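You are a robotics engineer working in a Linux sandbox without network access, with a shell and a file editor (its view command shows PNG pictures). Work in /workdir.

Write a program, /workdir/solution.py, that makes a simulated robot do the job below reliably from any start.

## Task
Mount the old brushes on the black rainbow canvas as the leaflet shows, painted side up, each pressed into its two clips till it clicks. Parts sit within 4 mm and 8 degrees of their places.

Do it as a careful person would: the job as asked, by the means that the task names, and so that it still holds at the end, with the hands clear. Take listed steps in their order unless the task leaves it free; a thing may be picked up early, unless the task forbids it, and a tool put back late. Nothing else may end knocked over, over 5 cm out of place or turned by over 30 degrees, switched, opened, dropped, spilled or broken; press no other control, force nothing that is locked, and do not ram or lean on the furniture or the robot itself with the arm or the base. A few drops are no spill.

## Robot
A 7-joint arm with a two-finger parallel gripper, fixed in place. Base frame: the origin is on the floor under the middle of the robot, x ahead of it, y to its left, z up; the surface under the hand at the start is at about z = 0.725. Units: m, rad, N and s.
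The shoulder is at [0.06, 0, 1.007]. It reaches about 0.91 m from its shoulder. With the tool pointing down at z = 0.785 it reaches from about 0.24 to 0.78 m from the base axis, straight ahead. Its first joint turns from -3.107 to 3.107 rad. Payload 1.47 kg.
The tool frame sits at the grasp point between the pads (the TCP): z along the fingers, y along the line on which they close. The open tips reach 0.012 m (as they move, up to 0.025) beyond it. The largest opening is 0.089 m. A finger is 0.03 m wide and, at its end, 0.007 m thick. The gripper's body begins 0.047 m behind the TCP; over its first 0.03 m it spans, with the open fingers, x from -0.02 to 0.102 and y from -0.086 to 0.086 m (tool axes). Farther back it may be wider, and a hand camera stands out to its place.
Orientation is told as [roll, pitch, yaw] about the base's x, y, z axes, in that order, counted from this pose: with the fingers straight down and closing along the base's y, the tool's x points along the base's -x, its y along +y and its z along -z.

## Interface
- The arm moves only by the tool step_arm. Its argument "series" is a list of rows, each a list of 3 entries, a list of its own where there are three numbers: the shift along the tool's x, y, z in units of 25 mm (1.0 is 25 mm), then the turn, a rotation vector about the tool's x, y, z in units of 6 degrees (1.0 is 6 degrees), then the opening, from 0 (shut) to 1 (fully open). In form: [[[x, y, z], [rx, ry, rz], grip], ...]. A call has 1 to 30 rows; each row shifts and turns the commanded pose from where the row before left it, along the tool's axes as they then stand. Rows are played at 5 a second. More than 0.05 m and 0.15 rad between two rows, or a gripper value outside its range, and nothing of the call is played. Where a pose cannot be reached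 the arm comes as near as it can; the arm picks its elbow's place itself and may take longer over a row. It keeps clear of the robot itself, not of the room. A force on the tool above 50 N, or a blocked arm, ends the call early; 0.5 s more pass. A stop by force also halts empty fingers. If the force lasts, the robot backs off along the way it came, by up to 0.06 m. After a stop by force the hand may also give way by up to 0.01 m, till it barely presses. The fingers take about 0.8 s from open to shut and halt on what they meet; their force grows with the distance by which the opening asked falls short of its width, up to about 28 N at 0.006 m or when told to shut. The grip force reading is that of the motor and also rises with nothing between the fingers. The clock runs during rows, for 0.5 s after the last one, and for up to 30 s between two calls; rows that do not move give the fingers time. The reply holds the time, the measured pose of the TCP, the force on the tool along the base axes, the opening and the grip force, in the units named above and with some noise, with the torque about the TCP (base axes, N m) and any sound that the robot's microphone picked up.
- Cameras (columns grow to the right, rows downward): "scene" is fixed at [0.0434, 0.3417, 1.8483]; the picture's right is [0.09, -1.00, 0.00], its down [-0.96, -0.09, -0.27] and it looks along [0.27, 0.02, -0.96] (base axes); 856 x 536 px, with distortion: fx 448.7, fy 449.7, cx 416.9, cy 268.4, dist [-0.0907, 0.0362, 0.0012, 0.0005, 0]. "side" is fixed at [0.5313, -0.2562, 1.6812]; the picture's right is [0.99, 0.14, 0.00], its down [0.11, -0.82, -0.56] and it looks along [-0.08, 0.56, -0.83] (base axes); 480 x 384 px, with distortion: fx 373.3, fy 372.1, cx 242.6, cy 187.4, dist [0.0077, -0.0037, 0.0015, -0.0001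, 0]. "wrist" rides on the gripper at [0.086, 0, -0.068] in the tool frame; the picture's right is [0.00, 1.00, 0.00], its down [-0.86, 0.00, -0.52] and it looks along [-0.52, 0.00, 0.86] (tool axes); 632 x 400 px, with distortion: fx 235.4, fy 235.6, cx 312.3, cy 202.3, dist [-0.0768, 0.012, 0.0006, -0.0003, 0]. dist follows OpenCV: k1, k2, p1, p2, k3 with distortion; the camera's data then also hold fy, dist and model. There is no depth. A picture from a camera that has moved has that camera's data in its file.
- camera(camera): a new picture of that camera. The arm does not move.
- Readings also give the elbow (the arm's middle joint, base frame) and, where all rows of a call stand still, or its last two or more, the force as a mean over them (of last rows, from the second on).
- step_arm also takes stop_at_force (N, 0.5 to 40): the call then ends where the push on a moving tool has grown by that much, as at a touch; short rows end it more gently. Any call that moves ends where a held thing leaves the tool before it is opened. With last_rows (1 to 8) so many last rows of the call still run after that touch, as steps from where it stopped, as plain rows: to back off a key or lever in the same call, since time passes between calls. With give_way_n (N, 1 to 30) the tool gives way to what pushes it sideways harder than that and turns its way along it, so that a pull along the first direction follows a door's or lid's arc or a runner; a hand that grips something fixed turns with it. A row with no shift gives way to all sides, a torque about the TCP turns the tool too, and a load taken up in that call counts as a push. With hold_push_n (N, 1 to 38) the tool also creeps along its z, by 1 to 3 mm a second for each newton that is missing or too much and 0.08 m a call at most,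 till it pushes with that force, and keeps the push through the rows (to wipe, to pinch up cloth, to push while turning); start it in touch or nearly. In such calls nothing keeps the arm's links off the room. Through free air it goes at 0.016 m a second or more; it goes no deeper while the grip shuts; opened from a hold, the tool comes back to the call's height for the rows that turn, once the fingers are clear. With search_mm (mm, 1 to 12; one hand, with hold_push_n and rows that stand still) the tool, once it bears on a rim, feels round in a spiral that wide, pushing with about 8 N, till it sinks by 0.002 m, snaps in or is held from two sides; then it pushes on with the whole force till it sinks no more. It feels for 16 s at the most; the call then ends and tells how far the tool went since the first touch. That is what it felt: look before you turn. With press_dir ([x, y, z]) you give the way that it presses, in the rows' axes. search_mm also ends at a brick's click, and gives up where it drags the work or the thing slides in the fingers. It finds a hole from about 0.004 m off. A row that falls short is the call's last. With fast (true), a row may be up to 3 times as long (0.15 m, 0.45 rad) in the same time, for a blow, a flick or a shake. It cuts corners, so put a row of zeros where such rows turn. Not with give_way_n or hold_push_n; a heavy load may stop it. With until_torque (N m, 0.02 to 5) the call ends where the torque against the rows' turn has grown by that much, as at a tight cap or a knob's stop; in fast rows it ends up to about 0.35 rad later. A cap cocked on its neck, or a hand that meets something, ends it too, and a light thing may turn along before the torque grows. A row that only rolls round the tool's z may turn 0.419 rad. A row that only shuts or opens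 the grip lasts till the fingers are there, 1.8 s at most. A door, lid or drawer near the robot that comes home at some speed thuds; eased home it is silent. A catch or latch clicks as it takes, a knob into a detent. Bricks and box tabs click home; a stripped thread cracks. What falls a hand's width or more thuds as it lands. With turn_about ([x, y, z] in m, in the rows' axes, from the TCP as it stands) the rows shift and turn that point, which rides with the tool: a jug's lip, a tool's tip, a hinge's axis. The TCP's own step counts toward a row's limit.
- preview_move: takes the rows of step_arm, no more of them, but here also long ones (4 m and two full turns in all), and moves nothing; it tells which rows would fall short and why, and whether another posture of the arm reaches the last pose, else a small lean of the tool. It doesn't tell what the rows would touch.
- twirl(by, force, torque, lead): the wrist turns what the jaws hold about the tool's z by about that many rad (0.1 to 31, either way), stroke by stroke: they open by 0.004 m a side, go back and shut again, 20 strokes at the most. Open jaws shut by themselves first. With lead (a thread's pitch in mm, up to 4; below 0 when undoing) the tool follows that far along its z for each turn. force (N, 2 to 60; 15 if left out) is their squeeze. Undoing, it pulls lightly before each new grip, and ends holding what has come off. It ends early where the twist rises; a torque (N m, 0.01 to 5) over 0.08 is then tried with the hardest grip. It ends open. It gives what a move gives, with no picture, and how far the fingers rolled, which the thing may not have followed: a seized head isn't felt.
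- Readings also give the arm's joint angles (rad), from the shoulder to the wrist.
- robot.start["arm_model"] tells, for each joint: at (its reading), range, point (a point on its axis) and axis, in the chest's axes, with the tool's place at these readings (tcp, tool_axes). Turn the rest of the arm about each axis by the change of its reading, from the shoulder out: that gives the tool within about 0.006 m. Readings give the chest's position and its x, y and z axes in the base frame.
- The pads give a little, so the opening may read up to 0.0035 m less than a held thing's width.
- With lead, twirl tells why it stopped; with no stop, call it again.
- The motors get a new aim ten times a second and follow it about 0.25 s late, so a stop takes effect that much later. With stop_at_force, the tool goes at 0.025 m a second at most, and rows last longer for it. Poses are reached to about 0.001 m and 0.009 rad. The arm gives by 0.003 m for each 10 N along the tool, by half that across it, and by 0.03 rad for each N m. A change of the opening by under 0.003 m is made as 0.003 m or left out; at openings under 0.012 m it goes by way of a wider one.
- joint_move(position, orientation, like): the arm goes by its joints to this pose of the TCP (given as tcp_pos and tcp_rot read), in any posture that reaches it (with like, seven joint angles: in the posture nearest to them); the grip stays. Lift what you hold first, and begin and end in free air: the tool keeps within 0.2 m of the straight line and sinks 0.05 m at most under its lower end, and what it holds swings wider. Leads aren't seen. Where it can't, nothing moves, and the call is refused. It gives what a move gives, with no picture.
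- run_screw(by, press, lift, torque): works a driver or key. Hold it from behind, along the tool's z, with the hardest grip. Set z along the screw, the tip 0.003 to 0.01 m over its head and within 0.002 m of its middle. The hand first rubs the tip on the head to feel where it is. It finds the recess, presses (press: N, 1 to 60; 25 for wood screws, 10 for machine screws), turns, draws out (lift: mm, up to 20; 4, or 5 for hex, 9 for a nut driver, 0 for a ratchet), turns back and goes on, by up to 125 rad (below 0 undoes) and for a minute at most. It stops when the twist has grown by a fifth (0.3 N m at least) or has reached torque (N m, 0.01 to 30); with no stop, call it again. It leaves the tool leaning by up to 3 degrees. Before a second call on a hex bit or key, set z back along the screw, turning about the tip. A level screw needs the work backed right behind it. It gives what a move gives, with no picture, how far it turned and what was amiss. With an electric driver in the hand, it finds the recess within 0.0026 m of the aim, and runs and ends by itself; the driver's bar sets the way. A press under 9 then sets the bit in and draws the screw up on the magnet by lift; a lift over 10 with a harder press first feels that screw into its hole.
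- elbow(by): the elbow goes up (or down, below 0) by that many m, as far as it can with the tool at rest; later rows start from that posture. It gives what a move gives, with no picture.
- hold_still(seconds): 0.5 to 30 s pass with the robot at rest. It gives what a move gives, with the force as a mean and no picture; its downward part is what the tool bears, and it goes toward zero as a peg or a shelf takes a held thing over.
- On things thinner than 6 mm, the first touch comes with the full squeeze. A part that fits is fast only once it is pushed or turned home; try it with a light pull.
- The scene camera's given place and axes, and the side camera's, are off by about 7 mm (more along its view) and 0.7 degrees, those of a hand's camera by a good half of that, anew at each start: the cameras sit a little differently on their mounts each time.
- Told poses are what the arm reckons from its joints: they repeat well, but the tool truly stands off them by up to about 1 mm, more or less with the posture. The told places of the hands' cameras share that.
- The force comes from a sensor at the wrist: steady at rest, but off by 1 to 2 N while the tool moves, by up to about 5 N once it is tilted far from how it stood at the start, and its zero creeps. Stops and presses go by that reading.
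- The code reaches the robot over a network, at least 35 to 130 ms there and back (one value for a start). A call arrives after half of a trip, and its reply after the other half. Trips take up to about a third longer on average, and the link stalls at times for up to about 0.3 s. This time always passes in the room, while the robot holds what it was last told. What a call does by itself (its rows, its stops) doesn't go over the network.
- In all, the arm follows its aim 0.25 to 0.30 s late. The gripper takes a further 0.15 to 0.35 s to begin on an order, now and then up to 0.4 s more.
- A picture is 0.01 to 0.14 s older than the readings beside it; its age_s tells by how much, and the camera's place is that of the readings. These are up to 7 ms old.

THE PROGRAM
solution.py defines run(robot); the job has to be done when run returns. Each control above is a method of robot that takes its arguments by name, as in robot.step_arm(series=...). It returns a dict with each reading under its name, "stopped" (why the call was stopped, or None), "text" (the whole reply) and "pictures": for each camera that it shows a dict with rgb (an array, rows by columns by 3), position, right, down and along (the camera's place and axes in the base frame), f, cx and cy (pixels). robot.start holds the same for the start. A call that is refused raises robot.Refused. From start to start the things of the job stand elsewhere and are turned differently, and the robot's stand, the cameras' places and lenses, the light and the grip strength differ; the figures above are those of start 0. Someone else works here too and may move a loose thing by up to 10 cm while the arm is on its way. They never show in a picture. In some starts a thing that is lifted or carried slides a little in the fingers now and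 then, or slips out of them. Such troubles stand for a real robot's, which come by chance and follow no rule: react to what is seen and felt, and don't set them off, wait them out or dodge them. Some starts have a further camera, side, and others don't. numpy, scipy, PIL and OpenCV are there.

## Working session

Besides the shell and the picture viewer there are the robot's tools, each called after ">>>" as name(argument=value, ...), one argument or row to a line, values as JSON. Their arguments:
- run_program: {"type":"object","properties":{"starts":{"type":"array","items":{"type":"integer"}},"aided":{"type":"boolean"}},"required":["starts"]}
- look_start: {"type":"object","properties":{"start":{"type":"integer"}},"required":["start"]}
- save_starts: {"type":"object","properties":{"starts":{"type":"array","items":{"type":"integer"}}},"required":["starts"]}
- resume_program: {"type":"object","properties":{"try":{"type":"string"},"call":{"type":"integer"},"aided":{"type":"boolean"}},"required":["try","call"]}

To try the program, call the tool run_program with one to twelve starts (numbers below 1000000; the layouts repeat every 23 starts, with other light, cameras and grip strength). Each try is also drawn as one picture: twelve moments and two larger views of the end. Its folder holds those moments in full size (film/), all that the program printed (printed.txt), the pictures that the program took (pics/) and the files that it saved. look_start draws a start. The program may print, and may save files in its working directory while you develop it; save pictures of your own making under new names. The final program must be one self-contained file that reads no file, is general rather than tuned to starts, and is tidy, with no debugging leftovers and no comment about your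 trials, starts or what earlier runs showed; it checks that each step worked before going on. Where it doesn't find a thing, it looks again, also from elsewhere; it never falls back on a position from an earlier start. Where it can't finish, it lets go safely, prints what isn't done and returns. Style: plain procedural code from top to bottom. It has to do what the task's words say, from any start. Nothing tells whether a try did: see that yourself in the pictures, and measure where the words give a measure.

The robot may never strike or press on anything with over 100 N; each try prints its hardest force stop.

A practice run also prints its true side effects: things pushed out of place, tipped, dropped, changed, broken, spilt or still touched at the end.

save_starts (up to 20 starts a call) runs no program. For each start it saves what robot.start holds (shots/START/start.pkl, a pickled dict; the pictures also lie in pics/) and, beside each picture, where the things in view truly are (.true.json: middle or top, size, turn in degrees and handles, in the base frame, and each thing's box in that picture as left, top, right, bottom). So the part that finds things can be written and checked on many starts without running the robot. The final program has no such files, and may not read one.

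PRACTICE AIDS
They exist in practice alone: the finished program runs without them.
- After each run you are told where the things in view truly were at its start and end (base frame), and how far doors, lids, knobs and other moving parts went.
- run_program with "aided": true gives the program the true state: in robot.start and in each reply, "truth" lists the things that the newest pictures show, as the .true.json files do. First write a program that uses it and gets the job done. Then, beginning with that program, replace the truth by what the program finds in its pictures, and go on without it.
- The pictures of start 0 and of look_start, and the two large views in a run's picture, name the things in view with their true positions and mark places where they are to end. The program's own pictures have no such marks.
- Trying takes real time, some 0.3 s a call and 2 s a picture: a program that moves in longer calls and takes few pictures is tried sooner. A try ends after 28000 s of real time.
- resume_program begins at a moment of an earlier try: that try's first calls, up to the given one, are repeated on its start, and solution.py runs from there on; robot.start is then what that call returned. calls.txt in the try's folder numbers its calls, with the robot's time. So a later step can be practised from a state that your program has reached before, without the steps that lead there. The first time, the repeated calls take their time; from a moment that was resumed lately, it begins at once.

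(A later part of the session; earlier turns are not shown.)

```bash
cd /workdir && sed -n 400,860p solution.py
```

```text
        reply = S.robot.step_arm(series=rows, **options)
        note(reply)
        if reply["stopped"] or (not in_touch and np.linalg.norm(S.place - S.aim[0]) > 0.006):
            S.aim = (S.place, S.axes)
            return False
    if not in_touch:
        S.aim = (S.aim[0] + 0.25 * (S.place - S.aim[0]), S.aim[1] @ turn(0.25 * turn_vector(S.aim[1].T @ S.axes)))
    return True


def move(place, axes=None, step=0.045, **options):
    return play(poses_between(S.aim, (place, S.aim[1] if axes is None else axes), step), **options)


def set_opening(opening):
    S.opening = opening
    play([S.aim], in_touch=True)


def feel_down(place, axes, slow=0.01):
    """Goes to a pose, gently over the last stretch, and stops at a touch. Tells whether it touched."""
    near = (place - slow * axes[:, 2], axes)
    poses = poses_between(S.aim, near, 0.005) + poses_between(near, (place, axes), 0.002)
    return not play(poses, in_touch=True, stop_at_force=4)


def detour(pose):
    """A pose over the canvas's middle row, level with the given one, where the hand can turn freely."""
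    u, v, _ = in_canvas(pose[0], S.room)
    place = on_canvas(np.clip(u, -0.42, 0.42), np.clip(v, -0.04, 0.0), pose[0][2] - CANVAS_Z, S.room)
    wound = np.clip(winding(*pose) + wrap(outward(pose[0]) - outward(place)), -2.8, 2.8)
    return place, tool_axes(outward(place) + wound, 0.5 * heading_and_lean(pose[1])[1])


def travel(place, axes, above=0.0):
    """Goes to a pose by a way that keeps clear of the leaflet and, between its ends, above a given height.

    Tells whether it got there; if not, it rises."""
    start, goal = [(spot + max(above - spot[2], 0) * UP, turned) for spot, turned in (S.aim, (place, axes))]
    wanted = min(0.025, hand_gap(*start) - 0.002, hand_gap(*goal) - 0.002)
    ways = []
    for stops in ([], [detour(start)], [detour(goal)], [detour(start), detour(goal)]):
        stops = [start] + stops + [goal]
        poses = [pose for a, b in zip(stops, stops[1:]) for pose in poses_between(a, b)]
        radius = [np.linalg.norm((pose[0] - S.shoulder)[:2]) for pose in [start] + poses]
        too_near_base = min(0.27, radius[0], radius[-1]) - 0.005 - min(radius)
        lack = max(wanted - min(hand_gap(*pose) for pose in poses), too_near_base, 0)
        ways.append((lack + 0.0002 * len(stops), poses))
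        if lack == 0:
            break
    up = poses_between(S.aim, start, 0.025) if above > S.aim[0][2] else []
    down = poses_between(goal, (place, axes), 0.025) if above > place[2] else []
    if play(up + min(ways, key=lambda way: way[0])[1] + down + [(place, axes)]):
        return True
    move(S.aim[0] + 0.04 * UP, step=0.01)
    return False


def straighten_arm():
    """Swings the elbow back over the hand, which must stand high in free air."""
    joints = plain_joints(*S.aim)
    if joints is not None and abs(S.joints[2]) > 0.3:
        orientation = Rotation.from_matrix(S.aim[1] @ np.diag([-1.0, 1.0, -1.0])).as_euler("xyz")
        try:
            note(S.robot.joint_move(position=S.aim[0].tolist(), orientation=orientation.tolist(), like=joints.tolist()))
        except S.robot.Refused:
            note(S.robot.elbow(by=0.3))
        S.aim = (S.place, S.axes)


def go_home():
    """Parks the hand high above the table's front, with the arm in its plain posture."""
    heading = outward(on_canvas(0, 0, canvas=S.room))
    travel(S.shoulder * [1, 1, 0] + 0.38 * level(heading) + 1.05 * UP, tool_axes(heading))
    straighten_arm()


def rise(by):
    """Draws the hand up along its fingers, as far as the arm reaches."""
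    return move(S.aim[0] - by * S.aim[1][:, 2], step=0.02)


def held_fast(free_force):
    """Tries what the fingers have shut on with a light pull. Tells whether it resists, and then eases off again."""
    grip = S.aim
    play([(S.place + 0.004 * UP, grip[1])] * 4, in_touch=True)
    if S.force[2] > free_force[2] - 2.5:
        return False
    play([grip] * 2, in_touch=True)
    return True


def look():
    view = make_view(S.robot.camera(camera="wrist")["pictures"]["wrist"], True, S.width)
    view.tool = (S.place, S.axes)
    return view


def view_from(place, axes):
    """The geometry of the view that the hand camera would have in a pose, with the fingers shut."""
    view = SimpleNamespace(**vars(S.first_view))
    view.place, view.axes, view.opening = place + axes @ CAMERA_AT, axes @ CAMERA_AXES, 0.0
    return view


def look_from(u, v, height, heading, lean):
    """Takes a picture from a place over the canvas's frame, or from the nearest one that the arm can take."""
    heading = S.room[2] + np.pi / 2 + np.radians(heading)
    axes = tool_axes(heading, np.radians(lean) * level(heading))
    place = on_canvas(u, v, height, S.room) - axes @ CAMERA_AT
    middle = S.shoulder * [1, 1, 0] + 0.4 * level(outward(place)) + place[2] * UP
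    for share in np.linspace(0, 1, 21):
        if pose_gap(place + share * (middle - place), axes) > 0.03:
            break
    travel(place + share * (middle - place), axes)
    return look()


# ---------------------------------------------------------------- seeing brushes

# Stretches in log-chroma (red over green, yellow over blue), pale to full: the seven paints, table and wood, grey.
TINTS = np.array([[[-0.15, 0.35], [-0.27, 0.7]], [[0.0, 0.36], [0.09, 1.2]], [[0.29, 0.6], [0.48, 0.98]],
                  [[0.45, 0.25], [1.0, 0.6]], [[0.17, -0.06], [0.55, 0.05]], [[0.2, -0.18], [0.45, -0.33]],
                  [[-0.17, -0.28], [-0.47, -0.7]], [[0.02, 0.1], [0.23, 0.42]], [[0.0, 0.0], [0.02, 0.1]]], np.float32)


def chroma(rgb):
    log = np.log(rgb + 20)
    return np.stack([log[..., 0] - log[..., 1], (log[..., 0] + log[..., 1]) / 2 - log[..., 2]], -1)


def paint_map(view, colours):
    """Picture with four channels: how surely a pixel shows one of these paints, its chroma and its log brightness."""
    rgb = cv2.GaussianBlur(view.rgb, (0, 0), 0.6)
    tint, gaps = chroma(rgb) - S.cast, []
    for pale, full in TINTS:
        along = np.clip((tint - pale) @ (full - pale) / ((full - pale) @ (full - pale)), 0, 1)
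        off = tint - pale - along[..., None] * (full - pale)
        gaps.append(np.hypot(off[..., 0], off[..., 1]))
    own, other = np.min([gaps[k] for k in colours], 0), np.min(np.delete(gaps, colours, 0), 0)
    return np.dstack([np.clip(0.5 + (other - own) / 0.25, 0, 1), tint, 0.35 * np.log(rgb.mean(-1) + 10)]).astype(np.float32)


def half_width(lane, s):
    """Half of a brush's width and of its thickness at distances s from the handle's tip."""
    back = LENGTH[lane] - s
    handle = np.minimum(np.interp(s, [0, 0.03, 0.045], [0.0031, 0.0053, RADIUS]),
                        np.interp(back, [0.068, 0.08], [0.0046, RADIUS]))
    if HEAD_WIDTH[lane]:
        head = [np.interp(back, [0.025, 0.068], [end, 0.0046]) for end in (HEAD_WIDTH[lane] / 2, 0.0022)]
    else:
        head = [np.interp(back, [0, 0.005, 0.015, 0.057, 0.068], [0.0008, 0.003, 0.0055, RADIUS, 0.0046])] * 2
    return [np.where(back > 0.068, handle, size) for size in head]


def brush_axes(poses):
    yaw, pitch = poses[..., 3], poses[..., 4]
    return np.stack([np.cos(yaw) * np.cos(pitch), np.sin(yaw) * np.cos(pitch), np.sin(pitch)], -1)


def outline_match(views, maps, lane, poses, margin):
    """How well brush poses [x, y, z, yaw, pitch] match, from 0 to about 1.

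    A pose gains by the contrast across its outline, and loses where a bar goes on beyond its ends."""
    length, beyond = LENGTH[lane], margin + np.array([0.001, 0.004, 0.008, 0.014, 0.022])
    s = np.concatenate([np.linspace(0.002, length - 0.002, 36), -beyond, length + beyond])
    within = (s > 0) & (s < length)
    wide, thick = half_width(lane, s)
    axis = brush_axes(poses)
    line = poses[:, None, :3] + (length / 2 - s)[:, None] * axis[:, None]
    weight = np.append(np.tile(np.where(within, 1, -1.2), 2), [2, 2, 2, 1, 1, 1])
    painted = np.append(np.tile(np.interp(s, [0.02, 0.06], [0, 0.35]), 2), [0, 0, 0, 0.35, 0.35, 0.35])
    total, number = 0, 0
    for view, image in zip(views, maps):
        side = np.cross(axis, eye(view)[0] - poses[:, :3])
        side /= np.linalg.norm(side, axis=1, keepdims=True)
        half = np.sqrt(wide ** 2 + (thick ** 2 - wide ** 2) * side[:, 2:] ** 2)
        points = []
        for out, apart in ((-margin, 0), (margin, 0.008 + HEAD_WIDTH[lane] / 4 * (s > 0))):
            flank = np.where(within, np.maximum(half + out, 0), apart)[..., None] * side[:, None]
            ends = [poses[:, :3] + sign * (length / 2 + out) * axis + t * spread * side
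                    for sign, spread in ((1, 0.0012), (-1, HEAD_WIDTH[lane] / 4)) for t in (-1, 0, 1)]
            points += [line - flank, line + flank, np.stack(ends, 1)]
        values, seen = sample(view, np.concatenate(points, 1), image)
        (inside, outside), seen = np.split(values, 2, 1), np.logical_and(*np.split(seen, 2, 1))
        step = np.tanh(np.linalg.norm(inside[..., 1:] - outside[..., 1:], axis=-1) / 0.3) * (1 - outside[..., 0])
        contrast = painted * (inside[..., 0] - outside[..., 0]) + (1 - painted) * step
        total, number = total + (contrast * seen) @ weight, number + seen @ np.maximum(weight, 0)
    return total / (number + 8)


def fit_brush(views, maps, lane, pose, spread, margins):
    """Refines a brush pose by drawing poses round the best ones so far. Gives the pose and its match."""
    chance, scatter = np.random.default_rng(0), np.diag(np.square(spread))
    highest = CANVAS_Z + (0.028 if np.all(np.abs(in_canvas(pose[:3])[:2]) < [HALF_U + 0.015, HALF_V + 0.015]) else 0.008)
    for margin in margins:
        poses = chance.multivariate_normal(pose, scatter, 200, method="eigh")
        slant = np.abs(np.sin(poses[:, 4])) * LENGTH[lane] / 2
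        sunk, afloat = np.maximum(TABLE_Z + 0.003 + slant - poses[:, 2], 0), np.maximum(poses[:, 2] - highest, 0)
        unlikely = 20 * sunk + 10 * afloat + 2 * slant
        best = poses[np.argsort(unlikely - outline_match(views, maps, lane, poses, margin))[:20]]
        least_spread = margin * np.array([0.1, 0.1, 0.1, 1.5, 1.5])
        scatter = (best - pose).T @ (best - pose) / len(best) + np.diag(np.square(least_spread))
        pose = best.mean(0)
    return pose, outline_match(views, maps, lane, pose[None], margins[-1])[0]


def loose_ground(points, colours):
    """Where paint of these colours belongs to loose brushes: not on the leaflet, in its band or in a filled lane."""
    u, v, _ = np.moveaxis(in_canvas(points), -1, 0)
    across, back, _ = np.moveaxis(in_canvas(points, S.leaflet), -1, 0)
    lane = np.clip(np.round(u / LANE_PITCH + 6.5), 0, LANES - 1)
    fixed = np.isin(lane // 2, colours) & ((v < -0.055) | np.isin(lane, S.mounted))
    fixed &= (np.abs(u) < HALF_U + 0.004) & (np.abs(v) < HALF_V + 0.006)
    return (np.abs(u) < 0.59) & (v > -0.35) & (v < 0.42) & ~fixed & ~((np.abs(across) < 0.22) & (back > -0.005))


def spot_bars(views, colours):
    """Rough poses of the strongest bars of these paints on the table."""
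    step, maps = 0.0025, [paint_map(view, colours)[..., 0].copy() for view in views]
    u, v = np.meshgrid(np.arange(-0.65, 0.65, step), np.arange(-0.35, 0.42, step))
    x, y = np.meshgrid(*[np.arange(-34, 35) * step] * 2)
    best, poses = np.zeros(u.shape, np.float32), np.zeros(u.shape + (5,))
    for height in (-0.012, 0.006):
        points = on_canvas(u, v, height + 0.018 * ((np.abs(u) < HALF_U) & (np.abs(v) < HALF_V)))
        paint, number = 0, 0.5
        for view, image in zip(views, maps):
            values, seen = sample(view, points, image)
            weight = seen * (eye(view)[0][2] - CANVAS_Z) ** 2 / ((eye(view)[0] - points) ** 2).sum(-1) * 2
            paint, number = paint + values * weight, number + weight
        paint = (paint / number * loose_ground(points, colours)).astype(np.float32)
        for angle in np.radians(np.arange(0, 180, 7.5)):
            along, off = np.abs(x * np.cos(angle) + y * np.sin(angle)), np.abs(y * np.cos(angle) - x * np.sin(angle))
            core, flank = (along < 0.08) & (off < 0.006), (along < 0.08) & (off > 0.012) & (off < 0.02)
            response = cv2.filter2D(paint, -1, (core / core.sum() - flank / flank.sum()).astype(np.float32))
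            better = response > best
            best[better], poses[better, :3], poses[better, 3] = response[better], points[better], S.canvas[2] + angle
    bars = []
    while len(bars) < 3 + 3 * len(colours) and best.max() > 0.12:
        pose = poses[np.unravel_index(best.argmax(), best.shape)].copy()
        along, off = ((poses[..., :3] - pose[:3]) @ level(pose[3] + angle) for angle in (0, np.pi / 2))
        best[(np.abs(along) < 0.17) & (np.abs(off) < 0.012 + 0.08 * np.abs(along))] = 0
        bars.append(pose)
    return bars


def end_looks(view, lane, pose, sign, blend=np.max):
    """How speckled and how vivid the handle's end (sign 1) or the head (sign -1) of a brush is, or None if it is hidden."""
    along = np.outer(sign * (LENGTH[lane] / 2 - np.arange(0.004, 0.034, 0.0005)), brush_axes(pose))
    rgb, seen = sample(view, grid(pose[:3], along, np.outer(np.linspace(-0.0015, 0.0015, 5), level(pose[3] + np.pi / 2))))
    if seen.mean() < 0.4:
        return None
    light = np.log(blend(rgb, axis=-1) + 10)
    vivid = np.median((light + np.linalg.norm(chroma(rgb), axis=-1))[seen]) + np.percentile(light[seen], 25)
    return np.median(np.abs(light - cv2.GaussianBlur(light, (25, 1), 4))[seen]), vivid


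def right_way_round(views, lane, pose):
    """How much duller and more speckled the handle's end is than the head: from -1 to 1."""
    ends = [(end_looks(view, lane, pose, 1), end_looks(view, lane, pose, -1)) for view in views]
    signs = [np.tanh(0.6 * np.log((tip[0] + 0.004) / (head[0] + 0.004)) + (head[1] - tip[1]) / 1.2)
             for tip, head in ends if tip and head]
    return np.mean(signs or [0.0])


def paint_colour(views, pose):
    """The paint that a bar's most colourful pixels show."""
    points = grid(pose[:3], np.outer(np.linspace(-0.004, 0.004, 5), level(pose[3] + np.pi / 2)),
                  np.outer(np.linspace(-0.08, 0.08, 60), brush_axes(pose)))
    samples = [sample(view, points) for view in views]
    tint = np.concatenate([chroma(rgb[seen]) - S.cast for rgb, seen in samples] + [np.zeros((1, 2))])
    vivid = np.linalg.norm(tint - TINTS[7, 0] - np.outer(np.clip(tint[:, 1] - 0.1, 0, 0.3), [0.65, 1]), axis=1)
    hue = bearing(tint[vivid >= np.percentile(vivid, 70)].mean(0))
    return int(np.abs(wrap(bearing(TINTS[:7].mean(1).T) - hue)).argmin())


def match_both_types(views, maps, colour, pose):
    """Fits the flat and the pointed brush of a colour to a bar, either way round: {lane: (pose, match)}."""
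    fits = {}
    for lane in (2 * colour, 2 * colour + 1):
        for flip in (0, np.pi):
            poses = np.array([pose + [*(slide * level(pose[3] + swing)), swing + flip, 0]
                              for slide in np.arange(-0.072, 0.073, 0.004) for swing in (-0.06, -0.03, 0, 0.03, 0.06)])
            first = poses[outline_match(views, maps, lane, poses, 0.004).argmax()]
            margins = [0.004] * 3 + [0.003] * 3 + [0.002] * 4
            fit, match = fit_brush(views, maps, lane, first, [0.005, 0.005, 0.008, 0.03, 0.1], margins)
            match += 0.2 * right_way_round(views, lane, fit) - 0.1
            if lane not in fits or match > fits[lane][1]:
                fits[lane] = (fit, match)
    return fits


def sight_of(view, pose):
    """The share of a brush that is in a view and not behind the fingers or the leaflet."""
    line = pose[:3] + np.outer(np.linspace(-0.1, 0.1, 11), level(pose[3]))
    rays = line + np.linspace(0.1, 0.9, 9)[:, None, None] * (eye(view)[0] - line)
    return (sample(view, line[None])[1][0] & (leaflet_gap(rays.reshape(-1, 3)).reshape(9, -1).min(0) > 0)).mean()


def spot_brushes(views, colours, known=()):
    """Adds to the known loose brushes those of these colours: their fits as either type, and how flat their heads look."""
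    found, maps = [], {}
    for bar in spot_bars(views, colours):
        merit = [sight_of(view, bar) ** 3 / np.linalg.norm(eye(view)[0] - bar[:3]) for view in views]
        chosen = [i for i in np.argsort(merit)[::-1][:3] if merit[i] >= 0.3 * max(merit)]
        colour = paint_colour([views[i] for i in chosen], bar)
        if colour in colours:
            maps.update({(i, colour): paint_map(views[i], [colour]) for i in chosen if (i, colour) not in maps})
            fits = match_both_types([views[i] for i in chosen], [maps[i, colour] for i in chosen], colour, bar)
            pose, match = max(fits.values(), key=lambda fit: fit[1])
            found.append(SimpleNamespace(colour=colour, fits=fits, flatness=flatness(fits), pose=pose, match=match))
    brushes = list(known)
    for brush in sorted(found, key=lambda brush: -brush.match):
        listed = any(same_bar(brush.pose, other.pose) for other in brushes)
        if brush.match > 0.28 and not listed and not is_mounted(brush.pose):
            brushes.append(brush)
    return brushes


def flatness(fits):
    return sum(match if HEAD_WIDTH[lane] else -match for lane, (_, match) in fits.items())


def same_bar(a, b):
    along, off = ((a[:3] - b[:3]) @ level(b[3] + angle) for angle in (0, np.pi / 2))
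    return abs(along) < 0.13 and abs(off) < 0.009 and abs(np.sin(a[3] - b[3])) < 0.2


def is_mounted(pose):
    return any(same_bar(pose, lane_pose(lane)) and pose[2] < lane_pose(lane)[2] + 0.007 for lane in S.mounted)


def as_brush(pose, lane):
    return SimpleNamespace(tip=pose[:3] + brush_axes(pose) * LENGTH[lane] / 2, axis=brush_axes(pose))


def see_again(view, lane, guess):
    """Fits both brushes of a lane's colour near a guessed pose in one close view."""
    maps = [paint_map(view, [lane // 2])]
    poses = np.array([guess + [*(aside * level(guess[3] + np.pi / 2)), swing, 0]
                      for aside in np.arange(-0.03, 0.031, 0.002) for swing in np.arange(-0.24, 0.25, 0.03)])
    return match_both_types([view], maps, lane // 2, poses[outline_match([view], maps, lane, poses, 0.004).argmax()])


def see_in_depth(views, lane, guess):
    """Fits a brush in two close views, from its fit in the first. Gives the pose and its match."""
    maps, place = [paint_map(view, [lane // 2]) for view in views], eye(views[0])[0]
    heights = np.arange(TABLE_Z + 0.003, CANVAS_Z + 0.045, 0.003)
    rays = [guess[:3] + sign * brush_axes(guess) * LENGTH[lane] / 2 - place for sign in (1, -1)]
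    tips, heads = (place + np.outer((z.ravel() - place[2]) / ray[2], ray)
                   for z, ray in zip(np.meshgrid(heights, heights), rays))
    axis = (tips - heads) / np.linalg.norm(tips - heads, axis=1, keepdims=True)
    poses = np.column_stack([tips - axis * LENGTH[lane] / 2, bearing(axis.T), np.arcsin(axis[:, 2])])
    first = poses[outline_match(views, maps, lane, poses, 0.003).argmax()]
    margins = [0.003] * 3 + [0.0018] * 4 + [0.001] * 5
    pose, _ = fit_brush(views, maps, lane, first, [0.003, 0.003, 0.003, 0.02, 0.04], margins)
    match = outline_match(views, maps, lane, pose[None], 0.002)[0]
    match = min(match, outline_match(views[1:], maps[1:], lane, pose[None], 0.002)[0] + 0.15)
    for height in (TABLE_Z + RADIUS, REST_Z + RADIUS):
        if abs(pose[2] - height) < 0.002 and abs(pose[4]) < 0.02:
            pose[2], pose[4] = height, 0
    return pose, match


def clutter_beside(view, brush, lane):
    """How much of a rest or of another brush lies beside a brush, for each mm along it and across it (-24 to 24)."""
    along = np.arange(-0.02, LENGTH[lane] + 0.02, 0.001)
    across = np.outer(np.arange(-24, 25) * 0.001, level(bearing(brush.axis) - np.pi / 2))
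    points = grid(brush.tip, across, -np.outer(along, brush.axis))
    values, seen = sample(view, points, paint_map(view, range(7)))
    wood = np.clip(((values[..., 1:3] - S.table_tint) @ [0.55, 0.83] - 0.08) / 0.08, 0, 1)
    return np.where(seen, np.maximum(values[..., 0], wood * (points[..., 2] < REST_Z + 0.003)), 0.3)


def slide_in_hand(before, after):
    """Follows the speckles of the held handle from one picture to a later one.

    Gives its ends in tool axes, or None if it has slid too far to tell."""
    place, axes = before.tool
    spots = grid(S.held[0] - [0, 0, 0.0045], np.outer(np.linspace(-0.0025, 0.0025, 7), [0, 1, 0]),
                 np.outer(np.arange(0.004, 0.066, 0.0005), unit(S.held[1] - S.held[0]))).reshape(-1, 3)
    spots = spots[sample(before, (place + spots @ axes.T)[None])[1][0]]
    pivot = np.array([0, 0, FINGER_END - 0.0045])
    textures = []
    for view in (before, after):
        grey = np.log(view.rgb.mean(-1) + 10)
        textures.append(cv2.GaussianBlur(grey, (0, 0), 1.0) - cv2.GaussianBlur(grey, (7, 25), 1.0, sigmaY=5))

    def moved(points, slides):
        return np.array([(points - pivot) @ turn([0, tilt, 0]).T + pivot + [along, 0, down] for along, down, tilt in slides])

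    def likeness(slides):
        then = sample(before, (place + spots @ axes.T)[None], textures[0])[0][0]
        now, seen = sample(before, place + moved(spots, slides) @ axes.T, textures[1])
        return (now * seen) @ then / np.sqrt(((now * seen) ** 2).sum(1) * (then @ then) + 1e-9)

    best = np.zeros(3)
    unmoved = likeness([best])[0] if len(spots) > 150 else 1.0
    if unmoved > 0.85:
        return S.held
    for span, count in (([0.02, 0.003, 0.24], (81, 3, 13)), ([0.0008, 0.002, 0.04], (9, 5, 9))):
        slides = best + np.stack(np.meshgrid(*[np.linspace(-s, s, n) for s, n in zip(span, count)]), -1).reshape(-1, 3)
        best = slides[(likeness(slides) - 10 * np.abs(slides[:, 1]) - 0.2 * np.abs(slides[:, 2])).argmax()]
    if likeness([best])[0] < 0.42:
        return None
    return moved(S.held, [best])[0] if likeness([best])[0] > unmoved + 0.15 else S.held


def lane_brush(lane, height=SEAT_HEIGHT + 0.001):
    return SimpleNamespace(tip=on_canvas(LANE_U[lane], PEG_V[lane] - TIP_TO_PEG, height), axis=canvas_axes()[1])


def lane_pose(lane):
    brush = lane_brush(lane)
    return np.array([*(brush.tip - brush.axis * LENGTH[lane] / 2), bearing(brush.axis), 0])


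def find_tip(strips, along):
    """Where a handle's tip begins, past the peg: at the first clear departure from the canvas's own hue."""
    paint = 0.06
    for rgb in strips:
        ground = np.percentile(rgb[:22].reshape(-1, 3), 70, axis=0)
        middle = rgb[:, 33:-33] / np.linalg.norm(ground)
        paint = paint + np.linalg.norm(np.cross(middle, unit(ground)), axis=-1).mean(1)
    rise = np.convolve(np.log(paint), [1, 1, 1, 1, 0, -1, -1, -1, -1], "valid")[7:64]
    first = np.argmax(rise > 0.6 * rise.max())
    return along[11 + first + rise[first:first + 7].argmax()]


def read_lane(views, lane):
    """Compares the paint on the handle in a lane, seen from both sides, with that of a brush lying on its clips.

    Gives the roll, how far the tip is short of its place, and how well that accounts for the pictures."""
    brush, tint = lane_brush(lane), unit(PAINT_RGB[lane // 2] - PAINT_RGB[lane // 2].mean())
    along, across = np.arange(-0.008, LENGTH[lane] - 0.082, 0.0005), np.arange(-44, 45) * 0.00025
    shaft = (along > 0.03) & (np.abs(along - middle_offset(lane) + CLIP_GAP / 2) > 0.009)
    rolls, strips, profiles, errors = np.radians(np.arange(-177.5, 181, 2.5)), [], [], 0
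    for view in views:
        sight = in_canvas(eye(view)[0]) - in_canvas(brush.tip)
        slant = np.arctan2(sight[0], sight[2])
        side = np.cos(slant) * canvas_axes()[0] - np.sin(slant) * UP
        rgb = sample(view, grid(brush.tip, np.outer(across, side), -np.outer(along, brush.axis)))[0]
        paint = rgb @ tint / (rgb.mean(-1) + 60)
        glare = np.clip((rgb.min(-1) - 120) / 60, 0, 1) * (np.abs(across) < 0.005)
        angle = slant + np.arcsin(np.clip(across / RADIUS, -1, 1)) - rolls[:, None] - PAINT_SKEW
        painted = np.clip((np.radians(135) - np.abs(wrap(angle))) / np.radians(30), 0, 1) * (np.abs(across) < RADIUS)
        model = cv2.GaussianBlur(painted, (13, 1), 2.5)[:, 8:-8]
        profiles.append((paint[shaft].mean(0) - np.median(paint[:6]), glare[shaft].mean(0), model))
        strips.append(rgb)
    full = max(np.percentile([paint[8:-8] for paint, _, _ in profiles], 85), 0.12)
    for paint, glare, model in profiles:
        seen = np.clip(2 * paint / full - 0.4 + glare, 0, 1)
        errors = errors + np.min([np.abs(model - seen[8 + k:81 + k]).mean(1) + 0.001 * k * k for k in range(-7, 8)], 0) / 2
    return rolls[errors.argmin()], find_tip(strips, along), 1 - errors.min()
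# ---------------------------------------------------------------- getting to know the table

# Camera places for looking over the table: u, v, height, heading and lean in degrees, and the fingers' opening.
OVERVIEW = (0.0, 0.03, 0.37, 0, 13)
SURVEY = [(-0.10, -0.02, 0.23, 75, 0, 0.016), (-0.35, -0.09, 0.31, 0, 20, FULL_OPENING),
          (-0.37, 0.11, 0.32, 0, 28, FULL_OPENING), (0.37, 0.11, 0.32, 0, 28, FULL_OPENING),
          (0.35, -0.09, 0.31, 0, 20, FULL_OPENING), (0.10, -0.02, 0.23, -75, 0, 0.016)]
```

```bash
cd /workdir && sed -n 860,1410p solution.py
```

```text
          (0.35, -0.09, 0.31, 0, 20, FULL_OPENING), (0.10, -0.02, 0.23, -75, 0, 0.016)]


def begin(robot):
    """Draws the arm in and brings it into its plain posture, elbow up and wrist unwound."""
    start = robot.start
    S.robot, S.mount, S.held, S.opening, S.clicked = robot, np.zeros(6), None, 0.016, False
    S.mounted, S.loose, S.lane, S.setbacks, S.widths = [], [], None, 0, [2 * RADIUS]
    S.model = {key: np.array(start["arm_model"][key], float) for key in ("at", "point", "axis", "tcp", "tool_axes")}
    S.model["axis"] /= np.linalg.norm(S.model["axis"], axis=1, keepdims=True)
    S.chest = np.array(start["chest position"], float)
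    S.shoulder = S.chest + S.model["point"][1]
    S.first_view = make_view(start["pictures"]["wrist"])
    note(start)
    S.aim = (S.place, S.axes)
    inward = S.shoulder * [1, 1, 0] + 0.38 * level(outward(S.place)) + 1.08 * UP
    play([(S.place + t * (inward - S.place), S.axes) for t in np.linspace(0, 1, 11)[1:]])
    heading, unwind = heading_and_lean(S.axes)[0], S.joints[6]
    play([(inward, tool_axes(heading + t * unwind)) for t in np.linspace(0, 1, 23)[1:]])
    straighten_arm()


def survey(overview, nudge=0.0):
    """Pictures of the whole table; a nudge shifts the camera's places, for a second look from elsewhere."""
    views = [overview]
    for u, v, height, heading, lean, opening in SURVEY:
        S.opening = opening
        views.append(look_from(u + nudge * np.sign(u), v - abs(nudge) / 2, height, heading, lean))
    return views


def list_loose(views):
    """Notes where the leaflet and the loose brushes are, and the colours of canvas and table in this light."""
    leaflet, contrast = spot_leaflet(views)
    if contrast > 0.3:
        S.leaflet = leaflet
    u, v = np.meshgrid(np.linspace(-0.2, 0.2, 41), np.linspace(0, 0.006, 4))
    S.cast = np.median(chroma(sample(views[0], on_canvas(u * 0.95, v + 0.116))[0]), (0, 1)) - np.float32([0, -0.035])
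    S.table_tint = np.median(chroma(sample(views[0], on_canvas(u, v + 0.142, -0.018))[0]), (0, 1)) - S.cast
    S.loose = spot_brushes(views, range(7))
    for colour in range(7):
        if sum(lane // 2 == colour for lane in S.mounted) + sum(brush.colour == colour for brush in S.loose) < 2:
            S.loose = spot_brushes(views, [colour], S.loose)


def find_canvas():
    """Finds the canvas, learns how the hand camera sits, and looks over the table."""
    views = [make_view(picture, False) for name, picture in S.robot.start["pictures"].items() if name != "wrist"]
    first = outward(S.place)
    for swing in (0, -0.6, 0.6):
        heading = np.clip(first + swing, -0.9, 1.4)
        move(S.shoulder * [1, 1, 0] + 0.36 * level(heading) + 1.09 * UP, tool_axes(heading, 0.3 * level(heading)))
        guesses = sorted((spot_canvas(view) for view in views + [look()]), key=lambda guess: -guess[1])
        for guess, match in guesses[:2]:
            ahead = in_canvas(S.shoulder, guess)
            if match < 0.6 or not (-0.7 < ahead[1] < -0.2 and abs(ahead[0]) < 0.4):
                continue
            S.room, S.leaflet = guess, np.append(on_canvas(0, 0.15, canvas=guess)[:2], guess[2])
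            overview = look_from(*OVERVIEW)
            S.canvas, match = spot_canvas(overview)
            S.canvas, share = fit_canvas([overview], S.canvas, [0.024, 0.016, 0.01])
            if match > 0.7 and np.linalg.norm(S.canvas[:2] - guess[:2]) < 0.15:
                S.room, S.leaflet = S.canvas, np.append(on_canvas(0, 0.15)[:2], S.canvas[2])
                views = survey(overview)
                S.canvas, share = fit_canvas(views, S.canvas, [0.022, 0.016, 0.01, 0.006, 0.003, 0.003], True)
                if share > 0.6:
                    S.room = S.canvas
                    list_loose(views)
                    return
                S.mount = np.zeros(6)
        views = [make_view(S.robot.camera(camera="scene")["pictures"]["scene"], False)]
    raise GiveUp("The canvas was not found.")


def follow_canvas(views):
    """Follows the canvas in new pictures. Tells whether it is still about where it was."""
    free = [lane for lane in range(LANES) if lane not in S.mounted and lane != S.lane]
    canvas, share = fit_canvas(views, S.canvas, (0.005, 0.003), free_lanes=free)
    if share < 0.5 or not pegs_agree(views, canvas):
        return False
    S.canvas = canvas
    return True


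def overview_canvas():
    """Takes a picture from high up and finds the canvas in it anew, if need be from elsewhere. Gives the picture."""
    S.opening, last = 0.016 if S.held is None else 0.0, S.canvas
    for aside in (0.0, -0.1, 0.1):
        view = look_from(OVERVIEW[0] + aside, *OVERVIEW[1:])
        if follow_canvas([view]):
            return view
        S.canvas = fit_canvas([view], spot_canvas(view)[0], [0.024, 0.016, 0.01, 0.007])[0]
        if follow_canvas([view]) and np.all(np.abs(in_canvas(on_canvas(0, 0), S.room)) < 0.2):
            return view
        S.canvas = last
    raise GiveUp("The canvas is no longer to be found on the table.")


# ---------------------------------------------------------------- taking a brush

GRIP_DEPTH = 0.0045  # how far the fingertips reach below a handle's axis
WIDE, NARROW = 0.021, 0.017  # openings with which the fingers go down round a handle


def middle_offset(lane):
    """Distance from a seated brush's handle tip to the point midway between its clips."""
    return PEG_V[lane] - TIP_TO_PEG - CLIP_V[lane] + CLIP_GAP / 2


def grip_pose(brush, offset, pitch=0.0, roll=0.0):
    """Tool pose for a grip that far from the handle's tip, with the camera over the handle."""
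    point = brush.tip - brush.axis * offset
    heading = bearing(brush.axis)
    axes = tool_axes(heading, np.arcsin(brush.axis[2]) * level(heading)) @ turn([roll, 0, 0]) @ turn([0, pitch, 0])
    wound = winding(point, axes)
    axes = axes @ turn([0, 0, wound - np.clip(wound, -2.96, 2.96)])
    place = point - (FINGER_END - GRIP_DEPTH + 0.012 * abs(np.sin(pitch))) * axes[:, 2]
    return place - max(TABLE_Z - lowest_finger(place, axes, 2 * RADIUS), 0) / -axes[2, 2] * axes[:, 2], axes


def lowest_finger(place, axes, opening):
    return place[2] + FINGER_END * axes[2, 2] - 0.015 * abs(axes[2, 0]) - (opening / 2 + 0.007) * abs(axes[2, 1])


def bite(lane, offset, pitch, roll):
    """How far the upper finger of a leaning hand reaches down the side of a brush that lies on the table."""
    from_corner = np.linspace(0.002, 0.03, 15)
    wide, thick = half_width(lane, offset + np.copysign(1, pitch) * (0.015 - from_corner))
    edge = from_corner * abs(np.sin(pitch)) + (0.008 + 2 * wide) * abs(np.sin(roll))
    return (RADIUS + 0.414 * thick - edge)[wide > wide.max() - 0.0003].max()


def grip_sites(lane, clutter, tried):
    """Places for the fingers along a brush, with their costs. All of them miss the clips when the brush is laid."""
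    middle, sites = middle_offset(lane), []
    offsets = [(middle, 0), (middle - 0.008, 2), (middle + 0.008, 2), (middle + 0.051, 26 if HEAD_WIDTH[lane] else 14)]
    offsets += [(offset, 12 + 200 * (middle - 0.051 - offset)) for offset in np.arange(middle - 0.051, 0.014, -0.012)]
    for offset, cost in offsets:
        for aside, opening, extra in ((0, WIDE, 6 * len(tried)), (0, NARROW, 3), (-0.0025, NARROW, 9), (0.0025, NARROW, 9)):
            blocked = 0
            if clutter is not None:
                across = np.abs(np.arange(-24, 25) * 0.001 - aside) - opening / 2
                rows = clutter[int(offset * 1000) + 4:int(offset * 1000) + 37]
                under = rows[:, (across > -0.0005) & (across < 0.008) & (np.abs(np.arange(-24, 25)) > 8)]
                blocked = np.sqrt(under.mean())
            for old in tried:
                extra += 25 * np.exp(-abs(offset - old.offset) / 0.03) + 12 * (offset == old.offset and aside == old.aside)
            sites.append(SimpleNamespace(offset=offset, aside=aside, opening=opening, blocked=blocked, cost=cost + extra))
    clearest = min(site.blocked for site in sites)
    for site in sites:
        site.cost += 120 * max(site.blocked - clearest - 0.12, 0)
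    return sorted(sites, key=lambda site: site.cost)


def lean_for(brush, lane, offset):
    """The least lean with which the arm can grip a brush at an offset and lay it in its lane: cost, pitch and roll."""
    leans = [(20 * abs(pitch) + 35 * abs(roll), pitch, roll)
             for pitch in np.radians([0, 6, -6, 12, -12, 18, -18, 24]) for roll in np.radians(np.arange(-26, 27, 2))]
    if (brush.tip - brush.axis * offset)[2] < TABLE_Z + RADIUS + 0.003:
        leans = [(cost + 1.5e6 * max(0.0055 - bite(lane, offset, *lean), 0) ** 2, *lean)
                 for cost, *lean in leans if bite(lane, offset, *lean) > 0]
    best = (np.inf, 0.0, 0.0)
    for cost, pitch, roll in sorted(leans):
        if cost >= best[0]:
            break
        place, axes = grip_pose(brush, offset, pitch, roll)
        gap = pose_gap(place, axes)
        gap = min(gap, pose_gap(place - 0.05 * axes[:, 2], axes)) if gap > 0 else gap
        cost += 1200 * max(0.02 - gap, 0)
        if gap > 0 and cost < best[0] and pose_gap(*grip_pose(lane_brush(lane), offset, pitch)) > 0:
            best = (cost, pitch, roll)
    return best


def plan_grip(brush, lane, clutter=None, tried=()):
    """The most upright grip that the arm can take with room to spare, or None."""
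    best, leans = None, {}
    for site in grip_sites(lane, clutter, tried):
        if best and site.cost >= best.cost:
            break
        if site.offset not in leans:
            leans[site.offset] = lean_for(brush, lane, site.offset)
        cost, site.pitch, site.roll = leans[site.offset]
        site.cost += cost + 100 * abs(site.roll) * (site.opening == WIDE) * (brush.tip[2] < REST_Z - 0.006)
        if site.cost < (best.cost if best else np.inf):
            best = site
    return best


def side_view_pose(pose):
    """A tool pose with room for the hand from which the camera sees a whole brush from one side, or None."""
    options, across = [], level(pose[3] + np.pi / 2)
    for spin in (0, 0.6, -0.6, 1.57, -1.57, 2.5, -2.5, 3.14):
        ahead = level(pose[3] + spin)
        for height, lean, forth in ((0.17, 0, 0.08), (0.17, 0.3, 0.06), (0.22, 0, 0.08), (0.22, 0.3, 0.04), (0.2, 0.6, 0),
                                    (0.2, 0.7, -0.07), (0.2, 0.9, -0.14)):
            axes = tool_axes(pose[3] + spin, lean * ahead)
            for aside in (0.1, -0.1, 0.07, -0.07, 0.15, -0.15):
                place = pose[:3] + forth * np.cos(spin) * level(pose[3]) + aside * across + height * UP - axes @ CAMERA_AT
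                far, hidden = np.linalg.norm((place - S.shoulder)[:2]), 1 - sight_of(view_from(place, axes), pose)
                cost = 0.4 * abs(spin) + lean + 8 * height + 12 * abs(abs(aside) - 0.1) + 2 * abs(far - 0.45) + 8 * hidden
                options.append((cost + (abs(winding(place, axes)) > 2.8), len(options), place, axes))
    return next(((place, axes) for _, _, place, axes in sorted(options) if pose_gap(place, axes) > 0.025), None)


def look_down(brush, grip):
    """A picture of a brush from above its grip pose, with the camera as near over its tip as there is room."""
    place, axes = grip_pose(brush, grip.offset, grip.pitch, grip.roll)
    ahead = (brush.tip - place) @ axes[:, 0] - CAMERA_AT[0] + 0.004
    S.opening = 0.045
    for forth in (ahead, ahead - 0.015, ahead * 0.5, 0):
        spot = place + axes @ [forth, 0, -0.05]
        spot[2] = max(spot[2], place[2] + 0.045)
        if pose_gap(spot, axes) > 0.012 and abs(winding(spot, axes) - winding(place, axes)) < 1:
            break
    travel(spot, axes)
    return look()


def suits(lane, flat):
    """Turns how flat a head looks into how well it suits a lane."""
    return flat if HEAD_WIDTH[lane] else -flat


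def examine(found, lane, least_match):
    """Looks at a found brush from its side and from above.

    Gives its place and the clutter beside it, or None if it isn't there, or isn't the brush for this lane."""
    spot, last_of_colour = side_view_pose(found.fits[lane][0]), lane ^ 1 in S.mounted
    if spot is None:
        return None
    S.opening = 0.0
    travel(*spot)
    side = look()
    fits = see_again(side, lane, found.fits[lane][0])
    pose, match = max(fits.values(), key=lambda fit: fit[1])
    if match < least_match - 0.1 or paint_colour([side], pose) != lane // 2:
        return None
    found.fits, found.flatness = fits, flatness(fits)
    grip = plan_grip(as_brush(fits[lane][0], lane), lane)
    if grip is None or (suits(lane, found.flatness) < -0.07 and not last_of_colour):
        return None
    views = [side, look_down(as_brush(fits[lane][0], lane), grip)]
    fits = {kind: see_in_depth(views, kind, fit[0]) for kind, fit in fits.items()}
    found.flatness, (pose, match) = flatness(fits), fits[lane]
    if right_way_round(views, lane, pose) < -0.1:
        pose, match = see_in_depth(views, lane, pose * [1, 1, 1, 1, -1] + [0, 0, 0, np.pi, 0])
    if match < least_match or is_mounted(pose) or (suits(lane, found.flatness) < 0.012 and not last_of_colour):
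        return None
    return as_brush(pose, lane), clutter_beside(views[1], as_brush(pose, lane), lane)


def seek(lane, least_match):
    """Examines the loose brushes of a lane's colour, the likeliest first. Gives the first that suits, or None."""
    same = [brush for brush in S.loose if brush.colour == lane // 2]
    for found in sorted(same, key=lambda brush: -suits(lane, brush.flatness) - min(brush.match, 0.5))[:3]:
        sight = examine(found, lane, least_match)
        if sight:
            S.loose = [brush for brush in S.loose if brush is not found]
            return sight
    return None


def close_on(brush, grip):
    """Feels its way down round a brush and shuts the fingers. Tells whether they hold something of its size."""
    place, axes = grip_pose(brush, grip.offset, grip.pitch, grip.roll)
    place = place + grip.aside * level(bearing(brush.axis) - np.pi / 2)
    S.opening = grip.opening
    if not travel(place - 0.03 * axes[:, 2], axes):
        return False
    free_force = S.force
    feel_down(place, axes)
    short = (place - S.place) @ axes[:, 2]
    if short > 0.003:
        return False
    if lowest_finger(place, axes, grip.opening) < TABLE_Z + 0.0005:
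        play([(place + 0.0025 * axes[:, 2], axes)], in_touch=True)
    set_opening(0.0)
    u, v, height = in_canvas(place)
    over_canvas = abs(u) < HALF_U + 0.02 and abs(v) < HALF_V + 0.02 and height > FINGER_END - 0.003
    return 0.006 < S.width < 0.024 and not (over_canvas and held_fast(free_force))


def take(brush, clutter, lane, tried):
    """Grips a brush where the fingers have room, and lifts it. Gives the grip, or None."""
    for _ in range(4):
        grip = plan_grip(brush, lane, clutter, tried)
        if grip is None:
            return None
        tried.append(grip)
        if close_on(brush, grip):
            S.held = (np.array([brush.tip, brush.tip - brush.axis * LENGTH[lane]]) - S.place) @ S.axes * [1, 0, 1]
            grip.view = look()
            if abs(S.width - 2 * RADIUS) < 0.0006:
                S.widths.append(S.width)
            rise(max(CARRY_Z - brush.tip[2] + brush.axis[2] * grip.offset, 0.04))
            return grip if still_held() else None
        shut = S.opening == 0
        set_opening(grip.opening)
        rise(0.04)
        if shut:
            return None
    return None


def still_held():
    if S.width < 0.005:
        S.held = None
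    return S.held is not None


# ---------------------------------------------------------------- mounting a brush

def hold_pose(brush, roll):
    """Tool pose that puts the held brush where the given one lies."""
    along = unit(S.held[0] - S.held[1])
    axes = tool_axes(bearing(brush.axis)) @ turn([roll, 0, 0]) @ turn([0, np.arctan2(along[2], along[0]), 0])
    return brush.tip - axes @ S.held[0], axes


def let_go():
    set_opening(max(S.width, 2 * RADIUS) + 0.0045)
    S.held = None
    rise(0.035)


def put_back(grip):
    """Lays the held brush back where it was taken."""
    place, axes = grip.view.tool
    travel(place - 0.06 * axes[:, 2], axes, CARRY_Z + 0.04)
    for _ in range(3):
        if not feel_down(place, axes, 0.002):
            break
    let_go()


def lower(place, axes):
    """Lowers the held brush onto the lips of its clips. Gives how far above them something stopped it."""
    near = place - 0.0025 * axes[:, 2]
    for _ in range(2):
        if not feel_down(near, axes, 0.004):
            play([(place, axes)] * 2, in_touch=True)
            break
    return (place - S.place) @ axes[:, 2]


def lay(lane, grip):
    """Carries the held brush to its lane, lays it on the lips of its clips and lets go. Tells whether it got there."""
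    roll = np.clip(grip.roll / 2, -0.14, 0.14)
    for attempt in range(3):
        place, axes = hold_pose(lane_brush(lane), roll)
        ahead = canvas_axes()[1]
        spot = place + 0.05 * UP + (0.105 - (place + axes @ CAMERA_AT - on_canvas(0, 0)) @ ahead) * ahead
        arrived = travel(spot, axes @ turn([0, max(0.0, 0.14 - grip.pitch), 0]), CARRY_Z + FINGER_END - GRIP_DEPTH)
        if not still_held():
            return False
        view = look()
        if arrived and (follow_canvas([view]) or attempt):
            break
        overview_canvas()
    held = slide_in_hand(grip.view, view) if arrived else None
    if held is not None:
        S.held, S.clicked = held, False
        place, axes = hold_pose(lane_brush(lane), roll)
        move(place - 0.02 * axes[:, 2], axes, 0.02)
        if not still_held():
            return False
        if lower(place, axes) < 0.009:
            let_go()
            return True
    put_back(grip)
    return False


def inspect(lane, least_speckle=0.009):
    """Looks at a lane from both sides. Gives the brush's roll and how far it is short of its peg.

    Gives None if no brush lies there with its speckled handle toward the peg."""
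    for attempt in range(2):
        axes, views = tool_axes(S.canvas[2] + np.pi / 2, 0.2 * canvas_axes()[1]), []
        S.opening = 0.0
        for side in (-1, 1):
            travel(on_canvas(LANE_U[lane] + side * 0.125, PEG_V[lane], 0.135) - axes @ CAMERA_AT, axes, CANVAS_Z + 0.095)
            views.append(look())
        if follow_canvas(views) or attempt:
            roll, short, match = read_lane(views, lane)
            speckle = np.mean([(end_looks(view, lane, lane_pose(lane), 1, np.mean) or [0.02])[0] for view in views])
            return (roll, short) if match > 0.83 and (speckle > least_speckle or abs(roll) > 1.7) else None
        overview_canvas()


def lane_grip(lane, lean, lift=0.0, along=0.0):
    return grip_pose(lane_brush(lane, SEAT_HEIGHT + 0.001 + lift), middle_offset(lane) - along, 0.0, lean)


def close_in_lane(lane, lean, along=0.0):
    """Shuts the fingers on the brush that lies in a lane.

    Gives the force reading from free air, or None if they hold nothing."""
    place, axes = lane_grip(lane, lean, along=along)
    S.opening = 0.0185
    if travel(place - 0.03 * axes[:, 2], axes):
        free_force = S.force
        feel_down(place, axes)
        if (place - S.place) @ axes[:, 2] < 0.003:
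            set_opening(0.0)
        if 0.009 < S.width < 0.0145:
            return free_force
    return None


def on_edge(lane):
    """Tells from its width between upright fingers whether the eight-sided handle lies on an edge instead of a face."""
    wider = close_in_lane(lane, 0.0) is not None and S.width > np.median(S.widths) + 0.00055
    let_go()
    return wider


def regrip(lane, first_lean, last_lean, shift=0.0):
    """Takes the brush off its clips' lips, rolls it by leaning the hand, shifts it toward the peg and lays it back."""
    start = -np.clip(shift, -0.007, 0.007)
    free_force = close_in_lane(lane, first_lean, start)
    if free_force is not None and not S.clicked:
        S.clicked = held_fast(free_force)
    if free_force is not None and not S.clicked:
        steps = np.linspace([start, first_lean], [start + shift, last_lean], 7)
        play([lane_grip(lane, lean, 0.005, along) for along, lean in steps])
        lower(*lane_grip(lane, last_lean, 0.0, start + shift))
    let_go()
    return free_force is not None


def set_right(lane, steps, shift):
    """Rolls the brush to the right by so many of its handle's eight faces, and shifts it toward the peg."""
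    leans = [(0.0, 0.58)] * steps + [(0.0, 0.0)] if steps >= 0 else [(0.56, 0.0)] * -steps
    return all(S.clicked or regrip(lane, *pair, shift if k == 0 else 0.0) for k, pair in enumerate(leans))


def press(lane):
    """Presses the brush down between its clips with the shut fingertips, until it clicks or clearly won't."""
    axes = tool_axes(S.canvas[2] + np.pi / 2)
    top = on_canvas(LANE_U[lane], CLIP_V[lane] - CLIP_GAP / 2, SEAT_HEIGHT + 0.001 + RADIUS + FINGER_END)
    S.opening = 0.0
    if not travel(top + 0.02 * UP, axes):
        return
    free_force, aim = S.force, top + 0.002 * UP
    play(poses_between(S.aim, (aim, axes), 0.006) + [(aim, axes)] * 2)
    rest, push = S.force, np.zeros(3)
    touched_early = rest[2] >= free_force[2] + 2.5
    while not (S.clicked or touched_early) and push[2] < 41 and aim[2] > top[2] - 0.034 and S.place[2] > top[2] - 0.005:
        down = 0.005 if push[2] < 2 else 0.0025
        # The arm gives outward under load, so the aim is drawn inward as it sinks, and away from any side force.
        inward = 0.46 * min(down, max(top[2] - aim[2] + down, 0))
        aim = aim - down * UP - inward * level(outward(top)) + 0.0001 * push * [1, 1, 0]
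        if not play([(aim, axes)], in_touch=True):
            break
        push, before = S.force - rest, push[2]
        if push[2] < 0.4 * before - 2:
            break
    play(poses_between(S.aim, (top + 0.002 * UP, axes), 0.008) + [(top + 0.03 * UP, axes)])


def seat(lane):
    """Sets the brush that lies in a lane right and presses it home. Tells whether it clicked."""
    corrections, presses, pressed = 0, 0, False
    while not S.clicked and presses < 3 and corrections < 6:
        state = inspect(lane, 0.015 if presses else 0.009)
        if state is None:
            return False
        roll, short = state
        rolled = abs(roll) > np.radians((20, 20, 27, 55, 55, 55)[corrections] - 8 * pressed)
        if rolled or ((pressed or abs(roll) > np.radians(6)) and on_edge(lane)):
            steps = int(-np.copysign(max(round(abs(roll) / (np.pi / 4)), 1), roll))
        elif pressed or abs(short) > 0.0017 + 0.0007 * corrections:
            steps = 0
        else:
            press(lane)
            presses, pressed = presses + 1, True
            continue
        corrections, pressed = corrections + 1, False
        if not set_right(lane, steps, short if abs(short) > 0.0007 else 0.0):
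            return False
    return S.clicked


def mount(lane):
    """Fetches a lane's brush and mounts it. Looks over the table again whenever the brush isn't where it was seen."""
    S.lane, tried = lane, []
    for attempt in range(5):
        if abs(S.joints[2]) > 0.9:
            go_home()
        S.clicked = False
        sight = seek(lane, 0.47 - 0.04 * attempt)
        grip = sight and take(*sight, lane, tried)
        if grip:
            tried = []
            if lay(lane, grip) and seat(lane):
                return True
        elif S.clicked and inspect(lane):
            return True
        S.setbacks += 1
        if S.setbacks > 16:
            raise GiveUp("Too much has gone wrong to go on safely.")
        list_loose(survey(overview_canvas(), 0.03 * (attempt % 3 - 1) * (attempt > 0)))
    return False


def seen_mounted(view, lane):
    """Tells whether a picture shows a handle, brighter than the canvas, along the line through a lane's clips."""
    along = np.linspace(CLIP_V[lane] - CLIP_GAP, PEG_V[lane] - 0.045, 30)
    u, v = np.meshgrid(LANE_U[lane] + np.array([-0.003, 0, 0.003]), along)
    handle = sample(view, on_canvas(u, v, SEAT_HEIGHT))[0].max(-1)
    margin = sample(view, on_canvas(u, HALF_V - 0.005))[0].max(-1)
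    return np.median(handle.min(1)) > 1.4 * np.median(margin)


def put_down():
    """Sets what the fingers hold down gently on whatever is below, and lets go."""
    if S.held is not None:
        feel_down(np.append(S.aim[0][:2], TABLE_Z + FINGER_END + 0.002), S.aim[1])
        let_go()


def mount_all():
    """Goes through the lanes in the leaflet's order, checks them in a picture and returns to those that are left."""
    for _ in range(2):
        for lane in range(LANES):
            if lane not in S.mounted and mount(lane):
                S.mounted.append(lane)
        view = overview_canvas()
        S.mounted = [lane for lane in S.mounted if seen_mounted(view, lane)]
        if len(S.mounted) == LANES:
            break


def run(robot):
    try:
        begin(robot)
        find_canvas()
        mount_all()
        go_home()
    except (GiveUp, robot.Refused) as trouble:
        print("Stopped:", trouble)
        S.aim = (S.place, S.axes)
        put_down()
    for lane in range(LANES):
        if lane not in S.mounted:
            kind = "flat" if HEAD_WIDTH[lane] else "pointed"
            print(f"Not done: the {kind} {COLOURS[lane // 2]} brush is not in its clips.")
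```

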